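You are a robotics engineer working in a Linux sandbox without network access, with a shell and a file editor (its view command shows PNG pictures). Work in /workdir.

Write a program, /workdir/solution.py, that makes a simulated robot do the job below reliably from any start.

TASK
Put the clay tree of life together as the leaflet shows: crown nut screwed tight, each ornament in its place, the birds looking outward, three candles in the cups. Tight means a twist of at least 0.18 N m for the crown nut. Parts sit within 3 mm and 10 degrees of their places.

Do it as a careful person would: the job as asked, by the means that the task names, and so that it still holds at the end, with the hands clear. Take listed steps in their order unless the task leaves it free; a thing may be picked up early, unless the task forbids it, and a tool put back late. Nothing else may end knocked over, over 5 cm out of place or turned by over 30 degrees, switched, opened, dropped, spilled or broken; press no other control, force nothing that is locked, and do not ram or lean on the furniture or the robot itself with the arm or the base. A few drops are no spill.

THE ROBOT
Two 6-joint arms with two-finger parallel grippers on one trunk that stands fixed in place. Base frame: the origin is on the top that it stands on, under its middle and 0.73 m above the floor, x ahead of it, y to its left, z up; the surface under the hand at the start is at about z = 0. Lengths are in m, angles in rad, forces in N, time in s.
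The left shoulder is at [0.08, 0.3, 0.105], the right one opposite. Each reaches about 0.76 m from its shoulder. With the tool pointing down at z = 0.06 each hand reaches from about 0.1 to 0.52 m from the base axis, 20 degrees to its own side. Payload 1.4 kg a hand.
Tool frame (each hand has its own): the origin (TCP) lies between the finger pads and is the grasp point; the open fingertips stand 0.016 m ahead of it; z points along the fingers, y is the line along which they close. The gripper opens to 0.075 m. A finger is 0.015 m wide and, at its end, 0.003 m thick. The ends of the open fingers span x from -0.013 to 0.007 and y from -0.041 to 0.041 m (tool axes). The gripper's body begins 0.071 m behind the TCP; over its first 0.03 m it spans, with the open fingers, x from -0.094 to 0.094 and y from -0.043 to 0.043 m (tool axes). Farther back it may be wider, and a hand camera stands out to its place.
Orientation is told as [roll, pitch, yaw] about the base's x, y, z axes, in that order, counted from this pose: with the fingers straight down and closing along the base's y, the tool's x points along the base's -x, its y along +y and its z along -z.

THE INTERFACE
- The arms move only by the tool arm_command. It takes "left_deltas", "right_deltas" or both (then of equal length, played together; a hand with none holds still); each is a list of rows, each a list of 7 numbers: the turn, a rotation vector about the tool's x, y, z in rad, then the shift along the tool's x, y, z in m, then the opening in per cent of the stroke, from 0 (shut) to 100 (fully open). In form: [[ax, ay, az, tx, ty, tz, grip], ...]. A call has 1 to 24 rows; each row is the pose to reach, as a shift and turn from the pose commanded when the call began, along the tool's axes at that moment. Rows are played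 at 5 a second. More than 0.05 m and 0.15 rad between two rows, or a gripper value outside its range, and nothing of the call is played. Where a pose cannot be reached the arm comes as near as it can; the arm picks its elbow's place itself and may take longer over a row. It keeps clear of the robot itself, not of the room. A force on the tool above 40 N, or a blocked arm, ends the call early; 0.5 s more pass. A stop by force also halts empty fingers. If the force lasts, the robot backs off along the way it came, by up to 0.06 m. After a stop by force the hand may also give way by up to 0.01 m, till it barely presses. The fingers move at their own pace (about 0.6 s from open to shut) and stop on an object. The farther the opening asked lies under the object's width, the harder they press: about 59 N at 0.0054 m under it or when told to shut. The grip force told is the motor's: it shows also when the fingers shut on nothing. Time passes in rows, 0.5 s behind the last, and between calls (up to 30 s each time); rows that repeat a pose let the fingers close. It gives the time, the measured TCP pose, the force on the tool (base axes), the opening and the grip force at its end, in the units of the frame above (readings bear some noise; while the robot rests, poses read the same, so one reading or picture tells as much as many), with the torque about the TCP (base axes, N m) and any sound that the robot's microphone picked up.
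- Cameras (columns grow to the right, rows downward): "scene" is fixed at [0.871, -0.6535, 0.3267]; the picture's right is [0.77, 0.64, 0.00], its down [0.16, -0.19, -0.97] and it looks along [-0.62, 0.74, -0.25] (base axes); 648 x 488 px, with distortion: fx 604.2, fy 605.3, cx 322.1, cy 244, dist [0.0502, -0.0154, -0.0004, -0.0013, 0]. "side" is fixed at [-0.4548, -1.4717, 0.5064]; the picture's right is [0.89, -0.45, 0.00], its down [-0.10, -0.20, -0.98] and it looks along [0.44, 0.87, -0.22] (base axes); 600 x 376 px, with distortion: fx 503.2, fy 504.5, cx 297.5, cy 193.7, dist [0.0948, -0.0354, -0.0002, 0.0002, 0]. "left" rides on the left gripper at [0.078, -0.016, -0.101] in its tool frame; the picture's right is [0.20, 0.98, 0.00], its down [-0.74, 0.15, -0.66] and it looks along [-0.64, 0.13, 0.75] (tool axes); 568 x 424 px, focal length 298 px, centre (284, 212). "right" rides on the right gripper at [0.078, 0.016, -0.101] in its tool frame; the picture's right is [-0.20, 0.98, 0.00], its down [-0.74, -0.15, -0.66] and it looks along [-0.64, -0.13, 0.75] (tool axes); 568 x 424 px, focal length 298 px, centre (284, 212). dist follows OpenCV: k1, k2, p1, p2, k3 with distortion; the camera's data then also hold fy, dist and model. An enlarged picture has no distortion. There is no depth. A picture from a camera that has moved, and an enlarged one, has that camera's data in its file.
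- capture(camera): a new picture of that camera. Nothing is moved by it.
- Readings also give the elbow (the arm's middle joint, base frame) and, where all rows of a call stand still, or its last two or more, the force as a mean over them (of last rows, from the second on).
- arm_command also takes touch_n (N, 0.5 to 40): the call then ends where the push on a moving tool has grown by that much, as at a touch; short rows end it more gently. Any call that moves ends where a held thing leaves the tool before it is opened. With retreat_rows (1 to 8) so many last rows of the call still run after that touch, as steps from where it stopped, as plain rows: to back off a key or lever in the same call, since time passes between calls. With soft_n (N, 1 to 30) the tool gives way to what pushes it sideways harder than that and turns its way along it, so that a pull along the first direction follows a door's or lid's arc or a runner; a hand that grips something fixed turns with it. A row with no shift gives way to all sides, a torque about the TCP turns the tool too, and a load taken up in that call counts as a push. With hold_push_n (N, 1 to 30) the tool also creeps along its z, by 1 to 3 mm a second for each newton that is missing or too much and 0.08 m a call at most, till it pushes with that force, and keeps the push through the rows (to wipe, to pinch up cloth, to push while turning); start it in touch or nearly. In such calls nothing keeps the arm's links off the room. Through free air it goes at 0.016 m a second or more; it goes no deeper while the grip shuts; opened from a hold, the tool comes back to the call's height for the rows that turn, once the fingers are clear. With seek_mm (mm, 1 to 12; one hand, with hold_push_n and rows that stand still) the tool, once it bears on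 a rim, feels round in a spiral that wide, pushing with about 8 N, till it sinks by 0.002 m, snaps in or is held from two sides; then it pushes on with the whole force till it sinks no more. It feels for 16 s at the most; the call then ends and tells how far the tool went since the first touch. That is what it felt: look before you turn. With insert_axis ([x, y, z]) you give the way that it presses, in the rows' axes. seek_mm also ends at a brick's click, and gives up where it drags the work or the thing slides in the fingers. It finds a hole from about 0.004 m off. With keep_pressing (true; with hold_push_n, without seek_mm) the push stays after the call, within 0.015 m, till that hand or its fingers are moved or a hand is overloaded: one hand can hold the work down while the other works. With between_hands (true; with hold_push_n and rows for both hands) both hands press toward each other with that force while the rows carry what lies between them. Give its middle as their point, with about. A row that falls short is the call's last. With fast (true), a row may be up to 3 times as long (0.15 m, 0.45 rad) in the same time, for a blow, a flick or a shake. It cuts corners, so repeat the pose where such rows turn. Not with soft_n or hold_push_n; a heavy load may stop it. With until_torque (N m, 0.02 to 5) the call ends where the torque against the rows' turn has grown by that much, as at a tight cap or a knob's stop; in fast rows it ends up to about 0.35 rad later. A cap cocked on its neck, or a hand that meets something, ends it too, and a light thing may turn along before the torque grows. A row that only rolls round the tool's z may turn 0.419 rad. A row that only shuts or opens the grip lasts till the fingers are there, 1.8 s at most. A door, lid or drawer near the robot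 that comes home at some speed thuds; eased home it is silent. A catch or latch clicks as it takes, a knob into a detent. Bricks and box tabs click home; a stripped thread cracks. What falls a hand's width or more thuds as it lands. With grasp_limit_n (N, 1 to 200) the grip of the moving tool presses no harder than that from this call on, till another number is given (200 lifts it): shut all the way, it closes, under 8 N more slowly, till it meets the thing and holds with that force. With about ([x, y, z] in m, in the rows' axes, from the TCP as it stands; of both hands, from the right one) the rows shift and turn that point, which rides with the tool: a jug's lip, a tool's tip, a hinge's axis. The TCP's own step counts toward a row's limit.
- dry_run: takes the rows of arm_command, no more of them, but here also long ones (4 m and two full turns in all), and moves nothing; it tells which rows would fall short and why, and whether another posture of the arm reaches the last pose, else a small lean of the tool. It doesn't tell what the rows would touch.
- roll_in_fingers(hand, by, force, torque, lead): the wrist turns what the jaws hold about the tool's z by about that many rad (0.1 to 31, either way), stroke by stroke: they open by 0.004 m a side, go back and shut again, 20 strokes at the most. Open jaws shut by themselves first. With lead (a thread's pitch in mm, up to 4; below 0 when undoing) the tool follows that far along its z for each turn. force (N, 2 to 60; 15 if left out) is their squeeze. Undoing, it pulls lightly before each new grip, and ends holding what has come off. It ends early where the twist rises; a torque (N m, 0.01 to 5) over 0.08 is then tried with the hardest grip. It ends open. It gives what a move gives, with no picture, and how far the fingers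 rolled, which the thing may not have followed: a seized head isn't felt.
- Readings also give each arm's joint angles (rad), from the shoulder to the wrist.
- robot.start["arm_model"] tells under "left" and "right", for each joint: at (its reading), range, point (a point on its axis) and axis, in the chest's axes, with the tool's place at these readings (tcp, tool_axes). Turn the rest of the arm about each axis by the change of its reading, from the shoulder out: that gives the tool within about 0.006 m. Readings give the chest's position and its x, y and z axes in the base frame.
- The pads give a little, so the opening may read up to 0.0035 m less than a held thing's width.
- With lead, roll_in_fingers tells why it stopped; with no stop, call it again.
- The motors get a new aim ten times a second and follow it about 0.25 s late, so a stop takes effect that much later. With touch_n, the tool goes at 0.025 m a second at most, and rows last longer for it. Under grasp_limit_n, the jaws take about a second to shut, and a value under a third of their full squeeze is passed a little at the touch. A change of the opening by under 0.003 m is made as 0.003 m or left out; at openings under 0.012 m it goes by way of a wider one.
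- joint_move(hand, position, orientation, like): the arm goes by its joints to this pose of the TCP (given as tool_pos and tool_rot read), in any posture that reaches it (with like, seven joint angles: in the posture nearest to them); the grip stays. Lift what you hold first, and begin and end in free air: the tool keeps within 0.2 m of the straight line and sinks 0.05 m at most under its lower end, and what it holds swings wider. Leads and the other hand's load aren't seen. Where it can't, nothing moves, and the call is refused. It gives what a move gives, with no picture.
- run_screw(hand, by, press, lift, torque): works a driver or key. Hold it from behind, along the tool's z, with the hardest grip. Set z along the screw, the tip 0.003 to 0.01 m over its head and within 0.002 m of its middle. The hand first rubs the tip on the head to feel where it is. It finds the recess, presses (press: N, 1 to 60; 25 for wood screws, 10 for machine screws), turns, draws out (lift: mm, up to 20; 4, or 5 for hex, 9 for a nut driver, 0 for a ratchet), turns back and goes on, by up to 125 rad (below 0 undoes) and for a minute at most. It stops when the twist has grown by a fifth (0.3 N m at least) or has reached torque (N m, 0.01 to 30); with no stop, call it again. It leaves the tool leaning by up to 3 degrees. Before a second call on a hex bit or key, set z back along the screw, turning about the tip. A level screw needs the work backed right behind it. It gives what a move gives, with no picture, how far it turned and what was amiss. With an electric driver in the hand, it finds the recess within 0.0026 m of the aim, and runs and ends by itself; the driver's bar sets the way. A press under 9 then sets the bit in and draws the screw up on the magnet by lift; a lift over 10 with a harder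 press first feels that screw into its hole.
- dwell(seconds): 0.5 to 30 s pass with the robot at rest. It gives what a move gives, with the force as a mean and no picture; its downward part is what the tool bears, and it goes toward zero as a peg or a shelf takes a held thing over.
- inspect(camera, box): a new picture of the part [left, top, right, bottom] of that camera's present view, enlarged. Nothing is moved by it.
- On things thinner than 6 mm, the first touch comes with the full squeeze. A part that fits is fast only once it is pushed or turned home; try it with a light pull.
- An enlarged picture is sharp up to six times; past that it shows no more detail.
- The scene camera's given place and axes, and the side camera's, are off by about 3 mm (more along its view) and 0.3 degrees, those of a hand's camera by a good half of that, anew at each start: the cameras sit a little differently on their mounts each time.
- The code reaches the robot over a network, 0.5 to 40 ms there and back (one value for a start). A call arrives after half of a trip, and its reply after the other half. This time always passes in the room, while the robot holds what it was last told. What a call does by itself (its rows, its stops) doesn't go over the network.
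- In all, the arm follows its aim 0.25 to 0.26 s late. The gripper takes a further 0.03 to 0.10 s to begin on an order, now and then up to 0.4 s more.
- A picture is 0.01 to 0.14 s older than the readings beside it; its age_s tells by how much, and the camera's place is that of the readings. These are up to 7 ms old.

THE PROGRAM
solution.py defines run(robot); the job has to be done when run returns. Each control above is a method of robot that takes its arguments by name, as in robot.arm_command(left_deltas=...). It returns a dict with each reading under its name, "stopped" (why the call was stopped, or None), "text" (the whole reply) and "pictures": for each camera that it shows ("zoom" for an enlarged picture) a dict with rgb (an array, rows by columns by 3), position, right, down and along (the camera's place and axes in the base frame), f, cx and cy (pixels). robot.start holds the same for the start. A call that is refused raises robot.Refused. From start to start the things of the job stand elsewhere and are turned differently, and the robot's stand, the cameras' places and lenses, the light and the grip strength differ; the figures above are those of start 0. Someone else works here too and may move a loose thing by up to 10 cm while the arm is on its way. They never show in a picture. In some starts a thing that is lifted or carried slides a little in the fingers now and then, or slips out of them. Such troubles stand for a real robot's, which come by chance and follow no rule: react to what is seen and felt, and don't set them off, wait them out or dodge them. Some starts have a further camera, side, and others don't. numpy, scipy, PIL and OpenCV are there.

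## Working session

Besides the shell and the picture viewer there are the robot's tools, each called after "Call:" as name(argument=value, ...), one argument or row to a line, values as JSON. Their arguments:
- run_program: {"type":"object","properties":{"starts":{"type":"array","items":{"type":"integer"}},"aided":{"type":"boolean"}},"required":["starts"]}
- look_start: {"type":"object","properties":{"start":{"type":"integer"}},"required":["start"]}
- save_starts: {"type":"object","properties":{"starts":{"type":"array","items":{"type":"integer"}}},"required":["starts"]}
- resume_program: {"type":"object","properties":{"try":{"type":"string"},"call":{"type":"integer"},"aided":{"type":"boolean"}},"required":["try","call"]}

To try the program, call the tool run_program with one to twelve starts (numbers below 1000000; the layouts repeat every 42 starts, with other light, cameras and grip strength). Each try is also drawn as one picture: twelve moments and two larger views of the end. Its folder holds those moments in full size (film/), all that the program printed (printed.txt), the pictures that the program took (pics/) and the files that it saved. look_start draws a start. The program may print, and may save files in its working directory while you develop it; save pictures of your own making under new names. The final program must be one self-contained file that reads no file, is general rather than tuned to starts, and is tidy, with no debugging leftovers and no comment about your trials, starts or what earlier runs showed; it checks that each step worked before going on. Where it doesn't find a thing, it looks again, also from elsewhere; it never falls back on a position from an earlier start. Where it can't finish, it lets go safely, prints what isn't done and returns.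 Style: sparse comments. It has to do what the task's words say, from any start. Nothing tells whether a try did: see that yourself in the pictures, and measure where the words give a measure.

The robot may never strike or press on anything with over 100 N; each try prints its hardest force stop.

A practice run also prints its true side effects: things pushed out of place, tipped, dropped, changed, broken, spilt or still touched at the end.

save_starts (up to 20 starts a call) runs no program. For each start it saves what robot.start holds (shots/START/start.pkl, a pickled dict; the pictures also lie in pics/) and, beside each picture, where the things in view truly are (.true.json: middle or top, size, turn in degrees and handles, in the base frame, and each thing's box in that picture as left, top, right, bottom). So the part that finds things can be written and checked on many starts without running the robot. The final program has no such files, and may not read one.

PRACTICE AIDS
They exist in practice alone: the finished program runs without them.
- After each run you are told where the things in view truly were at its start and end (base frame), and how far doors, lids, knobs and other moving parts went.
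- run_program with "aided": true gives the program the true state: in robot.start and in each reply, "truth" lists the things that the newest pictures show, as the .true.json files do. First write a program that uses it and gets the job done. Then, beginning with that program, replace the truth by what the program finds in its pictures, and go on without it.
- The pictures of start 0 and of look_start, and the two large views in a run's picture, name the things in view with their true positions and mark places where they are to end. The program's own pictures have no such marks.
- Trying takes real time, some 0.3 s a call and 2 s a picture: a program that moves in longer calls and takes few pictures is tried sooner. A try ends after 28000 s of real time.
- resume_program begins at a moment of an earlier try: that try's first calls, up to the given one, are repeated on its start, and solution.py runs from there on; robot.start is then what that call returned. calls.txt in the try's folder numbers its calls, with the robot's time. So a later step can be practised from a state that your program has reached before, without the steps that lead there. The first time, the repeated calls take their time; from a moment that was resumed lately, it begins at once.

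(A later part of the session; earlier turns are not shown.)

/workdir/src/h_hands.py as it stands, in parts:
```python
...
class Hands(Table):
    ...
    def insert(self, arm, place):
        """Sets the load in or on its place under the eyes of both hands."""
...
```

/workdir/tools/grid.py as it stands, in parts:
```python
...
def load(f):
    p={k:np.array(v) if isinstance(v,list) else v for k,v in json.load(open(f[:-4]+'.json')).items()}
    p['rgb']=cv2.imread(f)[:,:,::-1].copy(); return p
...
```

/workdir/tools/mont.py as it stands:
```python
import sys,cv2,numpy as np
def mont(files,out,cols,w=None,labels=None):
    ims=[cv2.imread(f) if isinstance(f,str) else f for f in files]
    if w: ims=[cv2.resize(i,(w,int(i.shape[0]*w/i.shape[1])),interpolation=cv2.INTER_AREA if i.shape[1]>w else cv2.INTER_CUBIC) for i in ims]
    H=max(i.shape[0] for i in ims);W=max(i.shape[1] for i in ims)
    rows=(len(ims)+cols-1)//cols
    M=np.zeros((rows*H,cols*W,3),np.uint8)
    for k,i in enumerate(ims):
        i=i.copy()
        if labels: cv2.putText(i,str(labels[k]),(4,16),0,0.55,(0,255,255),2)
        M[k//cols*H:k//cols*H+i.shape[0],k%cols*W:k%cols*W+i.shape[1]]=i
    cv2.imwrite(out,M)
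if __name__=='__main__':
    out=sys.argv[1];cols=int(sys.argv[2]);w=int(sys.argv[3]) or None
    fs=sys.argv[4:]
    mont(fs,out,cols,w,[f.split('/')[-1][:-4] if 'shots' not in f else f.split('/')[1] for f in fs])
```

View /workdir/tmp/m1.png

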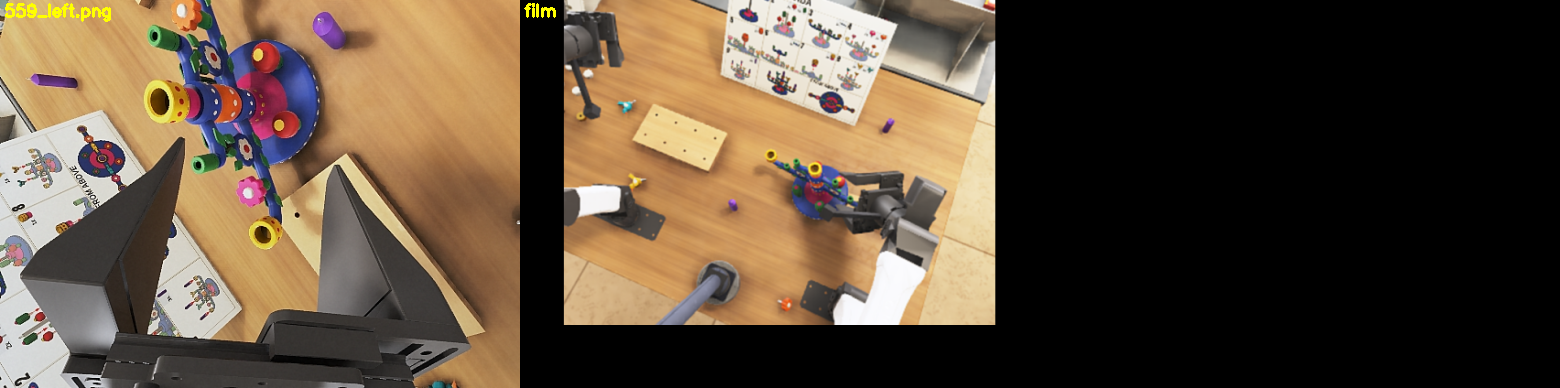

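```bash
cd /workdir && ls runs/024_start35/pics | grep -E "^5[4-9][0-9]_" | tr '\n' ' '; cat runs/024_start35/pics/559_left.json; cat tools/dev.py | head -40; python - <<'E'
import pickle,numpy as np
np.set_printoptions(precision=3,suppress=True,linewidth=200)
for n in ('0515_screw_crown_nut','0552_recover_crown_nut','0561_recover_crown_nut','0569_recover_crown_nut','0577_recover_crown_nut'):
    st=pickle.load(open(f'runs/024_start35/state_{n}.pkl','rb'))
    print(n, st['things'][0][1][:3,3])
    for a in st['arms']: print('  ',a['aim'][:3,3],a['bias'],a['grip'])
E
```

```text
548_zoom.json 548_zoom.png 549_zoom.json 549_zoom.png 559_left.json 559_left.png 560_zoom.json 560_zoom.png 562_zoom.json 562_zoom.png 564_zoom.json 564_zoom.png 567_zoom.json 567_zoom.png 570_zoom.json 570_zoom.png 573_zoom.json 573_zoom.png 574_zoom.json 574_zoom.png {"position": [0.1812, 0.1572, 0.3364], "right": [-0.6883, 0.5461, -0.4774], "down": [0.5285, 0.8284, 0.1857], "along": [0.497, -0.1245, -0.8588], "f": 297.6, "cx": 284.0, "cy": 212.0, "age_s": 0.065}import sys,glob,pickle,os
sys.path.insert(0,'/workdir/tools')
from mont import mont
import grid
def source(upto='z'): return ''.join(open(f).read() for f in sorted(glob.glob('/workdir/src/?_*.py')) if os.path.basename(f)[0]<=upto)
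for _f in sorted(glob.glob('/workdir/src/?_*.py')): exec(compile(open(_f).read(),_f,'exec'))
np.set_printoptions(precision=2,suppress=True,linewidth=170)
def draw(view,items,others=(),up=1,im=None,col=(255,255,255),gain=1):
    if im is None:
        im=(255*(view.rgb[:,:,::-1]/255)**(1/gain)).astype(np.uint8).copy()
        if up!=1: im=cv2.resize(im,None,fx=up,fy=up,interpolation=cv2.INTER_CUBIC)
    for k,(s,T) in enumerate(items):
        h=[o for j,(s2,P) in enumerate(list(items)+list(others)) if j!=k for o in outlines(view,s2,P)]
        X,n,a,b=contour(view,s,T,h,4/up)
        for p in view.pixels(X)*up: cv2.circle(im,(int(p[0]*16-8),int(p[1]*16-8)),14,col,-1,cv2.LINE_AA,4)
    return im
def aspic(view): return dict(rgb=view.rgb.astype(np.uint8),position=view.pose[:3,3],right=view.pose[:3,0],down=view.pose[:3,1],along=view.pose[:3,2],f=view.f,cx=view.centre[0],cy=view.centre[1])
def rd(r,h):
    T=pose(Rotation.from_euler('xyz',r[h+'_tool_rot']).as_matrix()@DOWN,r[h+'_tool_pos'])
    return T,inverse(h,T)[0]
def sdist(view,piece,T,q):
    uv=view.pixels(apply(inv(view.pose)@T,piece.points)); P=uv[cv2.convexHull(uv.astype(np.float32),returnPoints=False)[:,0]]
    e=np.roll(P,-1,0)-P; k=np.linalg.norm(e,axis=1)>1e-3; n=unit(e[k,::-1]*[1,-1])
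    return (q@n.T-(n*P[k]).sum(1)).max(1)
def owned(view,shape,T,others,reach,step=4):
    X,n,a,b=contour(view,shape,T,others,step); uv=view.pixels(X)
    if len(X)<8: return None
    at,cl=find_borders(view,uv,n,a,b,reach)
    own=outlines(view,shape,T); Tc=inv(view.pose)@T
    idx=np.array([k for k,p in enumerate(shape) if Outline(view,p,Tc).shown])
    who=idx[first_hit(view,own,uv-0.3*n)]
    k=cl>0.35
    return (uv+at[:,None]*n)[k],who[k],cl[k]
def bundle(build,P,obs,fixed=(),rounds=(8,5,4,3,3),sig=2.0,belief=None,others=None,colours=None):
    """obs: list of [view,T,T_prior]; P dict of params"""
    names=[k for k in P if k not in fixed]; P=dict(P); P0=dict(P)
    belief=information(0.1,0.03) if belief is None else belief
    for reach in rounds:
        S=build(P); Sd=[build({**P,k:P[k]+0.05}) for k in names]
        H=np.eye(len(names))/sig**2; g=np.array([P[k]-P0[k] for k in names])/sig**2; back=[]; allr=[]
0515_screw_crown_nut [0.294 0.049 0.   ]
   [0.302 0.136 0.219] [-0.001 -0.004  0.006 -0.008 -0.007  0.002] 0.075
   [ 0.323 -0.402  0.3  ] [0. 0. 0. 0. 0. 0.] 0.075
0552_recover_crown_nut [0.294 0.049 0.   ]
   [0.231 0.183 0.212] [-0.003  0.002 -0.    -0.005 -0.009  0.009] 0.075
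   [0.314 0.005 0.187] [ 0.001  0.    -0.012  0.019  0.029 -0.013] 0.045
0561_recover_crown_nut [0.294 0.049 0.   ]
   [0.227 0.119 0.248] [-0.007 -0.003  0.001 -0.003 -0.003  0.007] 0.075
   [ 0.323 -0.402  0.3  ] [0. 0. 0. 0. 0. 0.] 0.075
0569_recover_crown_nut [0.294 0.049 0.   ]
   [0.214 0.151 0.229] [-0.     0.002 -0.003 -0.001 -0.005  0.004] 0.075
   [ 0.323 -0.402  0.3  ] [0. 0. 0. 0. 0. 0.] 0.075
0577_recover_crown_nut [0.294 0.049 0.   ]
   [0.262 0.133 0.224] [ 0.001  0.002 -0.002 -0.    -0.008  0.001] 0.075
   [ 0.323 -0.402  0.3  ] [0. 0. 0. 0. 0. 0.] 0.075
```

```bash
cd /workdir && cat > tools/pics.py <<'E'
"""pics.py run a b [cols width]: montage of the pictures taken in calls a..b"""
import sys,glob,cv2,os
sys.path.insert(0,'/workdir/tools')
from mont import mont
def pics_of(d):
    fs=sorted(glob.glob(d+'/pics/*.png'),key=lambda f:int(os.path.basename(f).split('_')[0]))
    fs=[f for f in fs if int(os.path.basename(f).split('_')[0])>0]
    cs=[int(l.split()[0]) for l in open(d+'/calls.txt') if l.split()[0].isdigit() and l.split()[-1] in('capture','inspect')]
    return cs,fs
if __name__=='__main__':
    d=sorted(glob.glob(f'/workdir/runs/{int(sys.argv[1]):03d}_*'))[0] if sys.argv[1].isdigit() else sys.argv[1]
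    cs,fs=pics_of(d); print(len(cs),len(fs)); cs=cs[len(cs)-len(fs):] if len(cs)>len(fs) else cs
    sel=[(c,f) for c,f in zip(cs,fs) if int(sys.argv[2])<=c<=int(sys.argv[3])]
    a=[int(v) for v in sys.argv[4:]]+[4,400]
    mont([cv2.imread(f) for c,f in sel],'/workdir/tmp/m1.png',*(a[:2] if len(a)>2 else a),[f'{c} {os.path.basename(f)}' for c,f in sel])
E
python tools/pics.py 24 550 590; ls runs/024_start35/pics | grep png | sort -n | head -20 | tr '\n' ' '; head -20 runs/024_start35/calls.txt
```

```text
832 832
000_left.png 000_right.png 000_scene.png 000_side.png 001_left.png 002_right.png 008_left.png 009_right.png 011_left.png 014_right.png 018_left.png 020_right.png 023_left.png 024_zoom.png 028_zoom.png 032_zoom.png 035_zoom.png 037_zoom.png 041_zoom.png 045_zoom.png 1 1.3 s capture
2 1.4 s capture
3 2.6 s joint_move
4 3.8 s joint_move
5 9.2 s arm_command
6 10.1 s arm_command
7 10.1 s capture
8 10.2 s capture
9 12.5 s arm_command
10 12.6 s capture
11 16.3 s arm_command
12 16.4 s capture
13 21.7 s arm_command
14 24.5 s arm_command
15 24.5 s capture
16 26.7 s arm_command
17 26.7 s capture
18 29.3 s arm_command
19 29.3 s capture
20 29.4 s inspect
```

View /workdir/tmp/m1.png

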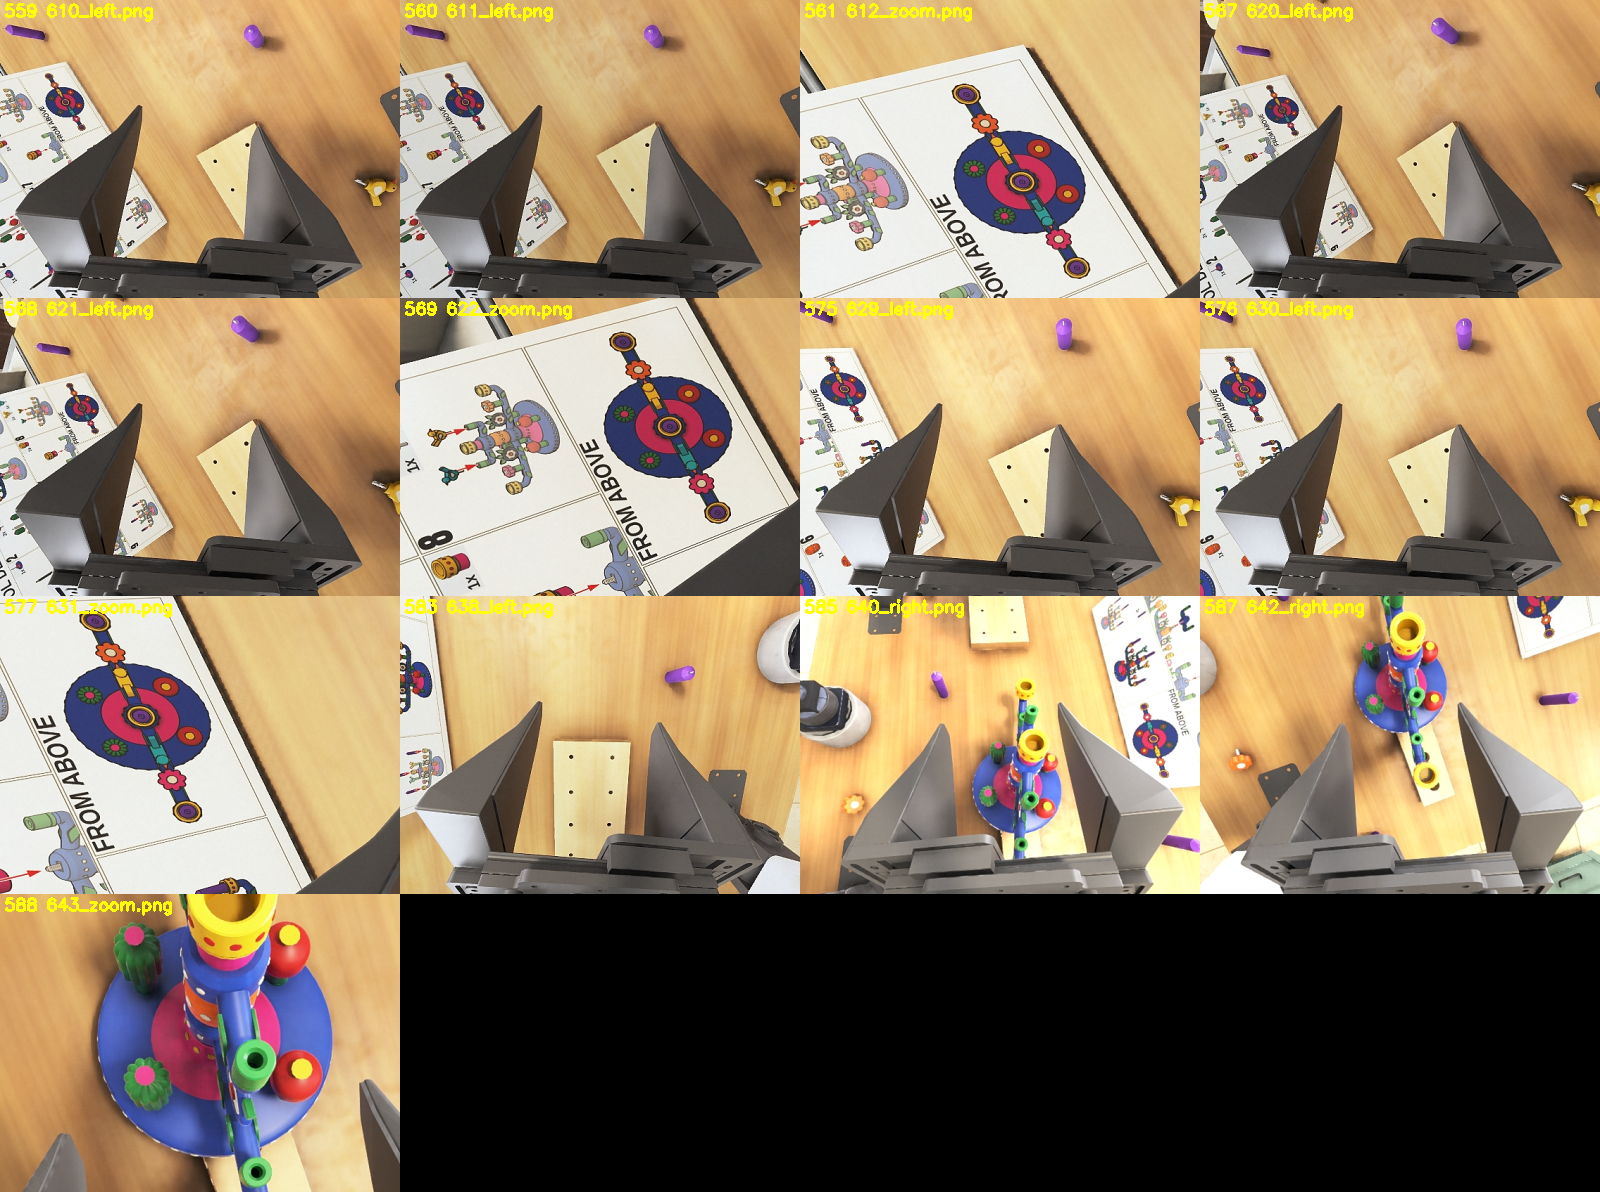

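```bash
cd /workdir && L=runs/024_start35/log.txt; n=$(grep -n "^FILL crown nut" $L | head -1 | cut -d: -f1); sed -n "1,${n}p" $L | grep -v "anchored\|calib\|rec1" | cut -c1-150 | sed 's/  */ /g' | awk 'NR<=60 || NR>=150'
```

```text
BEGIN foot [call 2 t 0 real 4]
 disc 0.17 [504. 224. 0.]
 disc 0.0 [ 560. -432. 0.]
 disc 0.88 [296. 8. 0.]
 disc 0.53 [304. 16. 0.]
 disc 0.9 [304. 16. 0.]
 disc 0.69 [304. 24. 0.]
 find_foot [call 17 t 27 real 35]
 disc 0.93 [288. 8. 0.]
 spot_foot foot 1 0.6 deg [-3.4 2.5 -6.5] mm [5.8 6.6 3. ] d1 c20
 spot_foot foot 1 0.54 deg [-3.2 2.7 1.1] mm [5.8 6.6 2.9] d2 c20
 spot_foot foot 1 0.55 deg [-3.2 2.8 2. ] mm [5.9 6.5 2.8] d3 c20
 spot_foot foot 1 0.53 deg [-3.3 2.7 -1.7] mm [6. 6.4 2.6] d4 c20
 spot_foot foot 1 0.67 deg [-2.9 3.1 16.1] mm [5.8 6.6 3. ] d5 c20
 spot_foot foot 1 0.67 deg [-3.2 2.7 1.1] mm [5.8 6.6 3. ] d6 c20
 spot_foot foot 1 0.67 deg [ -3.6 2.3 -13.9] mm [5.8 6.5 3. ] d7 c20
 spot_foot foot 1 0.55 deg [-3.3 2.7 -1.9] mm [6. 6.4 2.7] d8 c20
 spot_foot foot 1 0.53 deg [-3.3 2.7 -2.5] mm [6. 6.5 2.6] d9 c20
 spot_foot foot 1 0.52 deg [-3.4 2.5 -6.9] mm [5.9 6.5 2.8] d10 c20
 spot_foot foot 1 0.56 deg [-3.5 3. 8.6] mm [5.8 7.2 3.1] d11 c20
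 spot_foot foot 1 0.6 deg [-3.1 3. 8.5] mm [5.8 6.7 3.1] d12 c20
 learn_both [call 20 t 29 real 40]
 learn foot 1 0.79 deg [-3.1 2.7 0.6] mm [7.4 6.8 1.1] d13 c23
 learn foot 1 0.83 deg [-0.4 0.7 0.1] mm [-2. 1.1 -0.2] d14 c26
 learn foot 1 0.78 deg [ 0.1 -0. 0.6] mm [2.4 2.4 0.2] d15 c28
 learn foot 1 0.82 deg [0.1 0.1 0. ] mm [-0.7 -1.1 0.2] d16 c30
 learn foot 1 0.74 deg [-0.2 -0.2 0.1] mm [-0.6 0.9 1. ] d17 c33
 learn foot 1 0.8 deg [ 0. 0.1 -0.3] mm [-0. -0.8 1.1] d18 c36
 learn foot 1 0.79 deg [ 0.3 -0.4 1. ] mm [-0.8 -7.5 -1.4] d19 c39
 learn foot 1 0.76 deg [-0.2 0.2 -0.1] mm [-2.6 -0. 3.3] d20 c42
 learn foot 1 0.83 deg [-0.1 -0.6 -0.3] mm [ 0.1 -0.4 -1.4] d21 c44
 learn foot 1 0.77 deg [0.1 0.3 0.2] mm [1.1 1.1 2.2] d22 c46
 learn foot 1 0.82 deg [0.3 0. 0. ] mm [ 0.6 -0.4 0.9] d23 c48
 learn foot 1 0.77 deg [-0.1 0.2 -0.1] mm [-0.1 -0.5 0.4] d24 c51
 learn foot 1 0.7 deg [-0.2 0.1 -0.2] mm [-0.8 -0.3 0.1] d25 c54
 board [150. 211. 260.] 0.36 [533. 63. 0.] 0.0
 board [ 60. 115. 20.] 0.85 [301. 275. 0.] 0.9
 board [30. 85. 20.] 0.64 [ 315. -255. 0.] 2.3
 search [call 54 t 108 real 116]
 40 rec2 short bough 0.88 [441.2 -95. 22.3] tilt 0 low 1.5
 41 rec2 short bough 0.88 [441.2 -95. 22.3] tilt 0 low 1.5
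 42 rec2 orange flower 0.84 [464.9 -1.5 18.5] tilt 0 low 0.8
 43 rec2 orange flower 0.82 [464.9 -1.5 18.5] tilt 0 low 0.8
 44 rec2 orange flower 0.72 [465. -1.5 18.5] tilt 0 low 0.8
 47 rec2 pomegranate 0.93 [166.1 344.4 21.9] tilt 0 low -0.1
 48 rec2 yellow bird 0.79 [144.5 322.5 7.5] tilt 90 low 0.2
 53 rec2 crown nut 0.93 [ 201.8 -121.2 16.3] tilt 0 low -0.8
 54 rec2 cactus 0.90 [132.6 202.4 26. ] tilt 0 low -1.1
 55 rec2 pink flower 0.76 [376.1 221.1 19.3] tilt 1 low 1.5
 56 rec2 pink flower 0.81 [376.1 221. 19.4] tilt 1 low 1.6
 57 rec2 candle 0.96 [183.9 56.3 33.4] tilt 0 low -0.7
 58 rec2 long bough 0.77 [469.1 275.6 33.2] tilt 0 low 1.8
 59 rec2 long bough 0.76 [469.1 275.6 33. ] tilt 0 low 1.6
 60 rec2 cactus 0.91 [394. 356.6 27.5] tilt 0 low 0.4
 61 rec2 teal bird 0.82 [329.1 460.7 8.2] tilt 90 low 0.9
 66 rec2 candle 0.92 [ 556.6 -237.6 37.2] tilt 1 low 3.1
 67 rec2 bead 0.80 [ 463.2 -262.3 20.3] tilt 0 low 2.2
 68 rec2 bead 0.83 [ 463.2 -262.3 20.3] tilt 0 low 2.2
 69 rec2 bead 0.63 [ 463.1 -262.3 20.5] tilt 0 low 2.4
 70 rec2 pomegranate 0.96 [259.2 434. 20.3] tilt 0 low -1.7
 follow_host foot 2 0.64 deg [ 0.1 -0.1 -0.2] mm [ 0.9 -0.4 0.4] c240
 sits cactus 2 0.69 deg [-0. 1. -0.] mm [0.1 0.3 0.2] d119 c240
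FILL long bough [call 240 t 330 real 427]
 carry long bough [469.1 275.6 31.4] tilt 0 left cost 2.49 w 7.0 in part 20 on table 20 -> long bough [306.4 34.8 50.5] [call 240 t 330 real 427]
 locate long bough 1 0.72 deg [0. 0.1 0.2] mm [ 0. -0.5 1.2] d121 c242
 locate long bough 2 0.72 deg [ 0.1 -0. -0.1] mm [ 0.7 0.9 -0.5] d122 c244
 pinch 7.0 -> 6.2 53.1
 bear 25.0 off [ 0.5 0.8 -2.6] tilt 0.3 F [0.1, 1.5, -2.7] w 5.9
 fit_load long bough 1 0.79 deg [-0.3 -0.1 0.1] mm [-0.5 0.2 -0.5] d123 c247
 insert [call 247 t 338 real 439]
 post 2 [-204.9 -140.9 56.3] own [-22.3 156. 114.8] [call 250 t 350 real 460]
 follow_host foot 2 0.78 deg [ 0. 0.1 -0.3] mm [ 0.8 -1.9 0.3] c252
 fit_load long bough 2 0.66 deg [0.1 0. 0.1] mm [ 0.1 0.4 -1.2] d124 c252
 bear 102.0 off [-1.8 1.8 -1.7] tilt 0.6 F [1.5, -0.9, -1.0] w 5.9
 fit_load long bough 2 0.51 deg [ 0.1 0.2 -1. ] mm [-0.8 -0.6 0.9] d126 c255
 bear 100.5 off [-0.7 0.3 -0.1] tilt 0.1 F [-0.8, -0.5, -3.1] w 5.9
 descend [call 256 t 353 real 468]
 bear 93.5 off [-0.4 0.2 0.3] tilt 0.1 F [0.4, -0.4, -0.9] w 5.9
 fit_load long bough 2 0.49 deg [ 0.2 -0.3 -0. ] mm [-1. -0.2 -0. ] d128 c259
 bear 81.5 off [-1.2 -0.9 -0.2] tilt 0.2 F [1.0, -0.9, -1.4] w 5.9
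 bear -1.0 off [-2. -0.4 1.8] tilt 0.4 F [0.2, 0.5, 4.5] w 5.9
 follow_host foot 2 0.73 deg [0. 0. 0.6] mm [0.9 2.3 0.3] c265
 sits long bough 2 0.69 deg [-0. -0. 0.2] mm [-0.7 0.2 0.3] d130 c265
FILL pink flower [call 265 t 361 real 483]
 carry pink flower [376.1 221. 17.7] tilt 0 left cost 1.65 w 29.500000000000004 in part 20 on table 20 -> pink flower [304.4 125.2 69. ] [call 265
 locate pink flower 1 0.85 deg [-0.1 -0.1 0. ] mm [-0.4 0.5 0.9] d132 c268
 locate pink flower 2 0.75 deg [ 0.1 -0.2 0. ] mm [ 0.4 -0.3 -0. ] d133 c270
 pinch 29.5 -> 30.0 21.3
 bear 25.0 off [1.7 1.3 0.3] tilt 0.4 F [0.8, 0.3, -0.9] w 30.0
 fit_load pink flower 1 0.75 deg [-1.4 0.3 -0. ] mm [0.2 0.1 0.2] d134 c275
 insert [call 275 t 375 real 496]
 post 2 [-200.8 -152.4 41. ] own [-51.1 98.6 106.3] [call 277 t 383 real 509]
 follow_host long bough 2 0.64 deg [ 0.1 -0. 0. ] mm [-1.2 -0.8 -0.1] c279
 fit_load pink flower 2 0.81 deg [-0.2 -0.2 -0. ] mm [ 1.8 1.6 -0.8] d135 c279
 bear 18.8 off [ 0.5 0.9 -0.4] tilt 0.2 F [0.0, 0.5, 0.3] w 30.0
 fit_load pink flower 2 0.71 deg [0.1 0.3 0. ] mm [-0.2 0.8 -0. ] d137 c282
 bear 17.3 off [ 1.1 -0.2 -0.7] tilt 0.0 F [-1.9, 1.0, -1.1] w 30.0
 descend [call 286 t 389 real 521]
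 bear 10.3 off [-1.3 -0. 0.6] tilt 0.1 F [0.8, 0.1, 0.9] w 30.0
 fit_load pink flower 2 0.72 deg [0.1 0.4 0. ] mm [ 1.4 0.6 -0.7] d139 c289
 bear -1.0 off [-1.2 0.1 1.1] tilt 0.1 F [0.9, 0.6, 0.6] w 30.0
 follow_host long bough 2 0.65 deg [0. 0. 2.] mm [-1.4 -0.4 0. ] c294
 sits pink flower 2 0.77 deg [-0.4 0.1 0. ] mm [0.1 0.2 0. ] d141 c294
FILL orange flower [call 294 t 394 real 532]
 carry orange flower [464.9 -1.5 17.7] tilt 0 right cost 1.0 w 29.500000000000004 in part 20 on table 20 -> orange flower [313.2 -54.8 69. ] [call
 locate orange flower 1 0.82 deg [ 0.1 0.3 -0. ] mm [-0.1 -2.1 -0.1] d143 c297
 locate orange flower 2 0.81 deg [-0.2 -0. 0. ] mm [-1.3 1.4 -0.5] d144 c300
 pinch 29.5 -> 29.7 21.6
 bear 25.0 off [-1. -1. 0.] tilt 0.3 F [0.0, -1.1, -1.5] w 29.7
 fit_load orange flower 1 0.66 deg [ 0.2 -0.4 0. ] mm [0.2 0.2 0.9] d145 c306
 insert [call 306 t 412 real 550]
 post 2 [-185.8 157. 58. ] own [ -33.5 -104. 108.9] [call 308 t 418 real 561]
 follow_host long bough 2 0.67 deg [-0.1 0. 0.2] mm [-1.2 1.2 0.4] c310
 fit_load orange flower 2 0.61 deg [-0. -0. 0.] mm [ 2.1 -0.9 -0.7] d146 c310
 bear 18.8 off [-1.3 -0.6 0.2] tilt 0.0 F [-0.2, 0.2, -0.4] w 29.7
 fit_load orange flower 2 0.54 deg [0.2 0.3 0. ] mm [ 0.7 -0.1 0.5] d148 c313
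 bear 17.3 off [-0.4 0.5 0.3] tilt 0.2 F [-0.2, 0.0, -0.8] w 29.7
 descend [call 315 t 422 real 571]
 bear 10.3 off [ 0.1 -0.1 0.5] tilt 0.4 F [-0.3, -0.4, 0.7] w 29.7
 fit_load orange flower 2 0.52 deg [ 1.3 -0.5 0. ] mm [0.1 1.1 0.5] d150 c318
 bear -1.0 off [0.4 0. 0.9] tilt 0.3 F [0.0, 0.1, -0.1] w 29.7
 follow_host long bough 2 0.7 deg [0. 0.1 0.6] mm [-0.6 1. -0.1] c323
 sits orange flower 2 0.85 deg [-0.4 -0.7 0. ] mm [0.2 0.1 0.1] d152 c323
FILL bead [call 323 t 428 real 583]
 carry bead [ 463.2 -262.3 18. ] tilt 0 right cost 1.39 w 34.0 in part 20 on table 20 -> bead [305.9 35.9 76.3] [call 323 t 428 real 583]
 locate bead 1 0.9 deg [-0.3 -0.3 0. ] mm [ 0.7 -0.5 1.5] d154 c326
 locate bead 2 0.78 deg [0.2 0.1 0. ] mm [ 0. 2.4 -0.4] d155 c329
 pinch 34.0 -> 31.4 20.8
 bear 25.0 off [-0.1 -0.6 -1.7] tilt 0.1 F [-0.2, 0.6, -1.5] w 31.4
 fit_load bead 1 0.62 deg [0.7 5.6 0. ] mm [ 3.3 0. -3.2] d156 c333
 insert [call 333 t 442 real 599]
 post 2 [-137.3 226.1 41.2] own [-70.8 -94.5 92.1] [call 335 t 449 real 612]
 follow_host foot 2 0.77 deg [ 0.1 -0. -0.9] mm [-1. -2. -0.1] c337
 fit_load bead 2 0.59 deg [ 3.6 -4.2 -0. ] mm [-2.6 -4.5 4.8] d157 c337
 bear 76.2 off [-0.5 0.4 1.4] tilt 0.3 F [-2.0, -1.9, -1.1] w 31.4
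 fit_load bead 2 0.58 deg [0.2 0.4 0. ] mm [-0.4 0.9 0.4] d159 c340
 bear 74.7 off [0.1 0.6 0.4] tilt 0.2 F [1.4, 2.3, 1.0] w 31.4
 descend [call 342 t 453 real 621]
 bear 67.7 off [-0.9 -0.1 -1.6] tilt 0.1 F [1.6, 1.5, 0.4] w 31.4
 fit_load bead 2 0.55 deg [-0.2 -0.1 0. ] mm [ 0.6 -0. -0.9] d161 c345
 bear 55.7 off [-0.7 -0.2 -1.4] tilt 0.4 F [0.1, 1.4, 0.1] w 31.4
 bear -1.0 off [-1.7 0.2 1.6] tilt 0.1 F [2.4, 1.3, 3.3] w 31.4
 follow_host foot 2 0.78 deg [ 0.2 -0. 0.4] mm [ 1.4 0.3 -0.6] c351
 sits bead 2 0.72 deg [ 0.2 -0.2 -0. ] mm [-0. -0.9 0.8] d163 c351
FILL short bough [call 351 t 460 real 637]
 carry short bough [441.2 -95. 20.8] tilt 0 left cost 2.56 w 33.2 in part 40 on table 40 -> short bough [305. 34. 112.2] [call 351 t 460 real 63
 locate short bough 1 0.75 deg [ 0.4 0.2 -0.2] mm [-2. -3.3 0.6] d165 c354
 locate short bough 2 0.57 deg [ 0.3 -0.1 0.3] mm [ 1.5 1.8 -0.9] d166 c357
 pinch 33.2 -> 32.8 37.4
 bear 25.0 off [ 0.1 -0.8 -1.5] tilt 0.4 F [-2.3, 2.9, -1.5] w 32.8
 fit_load short bough 1 0.68 deg [0.9 0.5 0.2] mm [1.6 0.5 0.7] d167 c361
 insert [call 361 t 476 real 654]
 post 2 [-206.7 -118.3 59.8] own [-17.7 126.9 55.4] [call 363 t 485 real 671]
 follow_host foot 2 0.66 deg [0. 0. 0.9] mm [ 2.1 0.8 -0.4] c365
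 fit_load short bough 2 0.68 deg [ 0.1 1. -0.1] mm [-0.1 -1.2 -1. ] d168 c365
 bear 40.3 off [ 1.2 -0.7 1.6] tilt 0.4 F [0.7, -1.2, 0.2] w 32.8
 fit_load short bough 2 0.6 deg [-0. 0.2 0.4] mm [ 0.1 0.8 -0.7] d170 c368
 bear 38.8 off [-0.7 -0.1 -0.3] tilt 0.1 F [1.2, -0.9, 0.2] w 32.8
 descend [call 370 t 489 real 680]
 bear 31.8 off [-0.1 -0.7 1. ] tilt 0.2 F [0.3, -0.6, 0.1] w 32.8
 fit_load short bough 2 0.48 deg [-0.4 -0.1 -0.1] mm [0.8 1.3 0.2] d173 c373
 bear 19.8 off [-0.1 -0.8 1.5] tilt 0.2 F [-0.2, 0.3, -0.4] w 32.8
 bear -1.0 off [ 0.3 -1.5 2.7] tilt 0.5 F [-0.6, 1.1, 6.2] w 32.8
 follow_host foot 2 0.56 deg [ 0. 0. -0.] mm [-0.3 0.3 -0.4] c379
 sits short bough 2 0.63 deg [-0.1 -0.1 -0. ] mm [0.5 0. 1.1] d176 c379
FILL crown nut [call 379 t 495 real 697]
```

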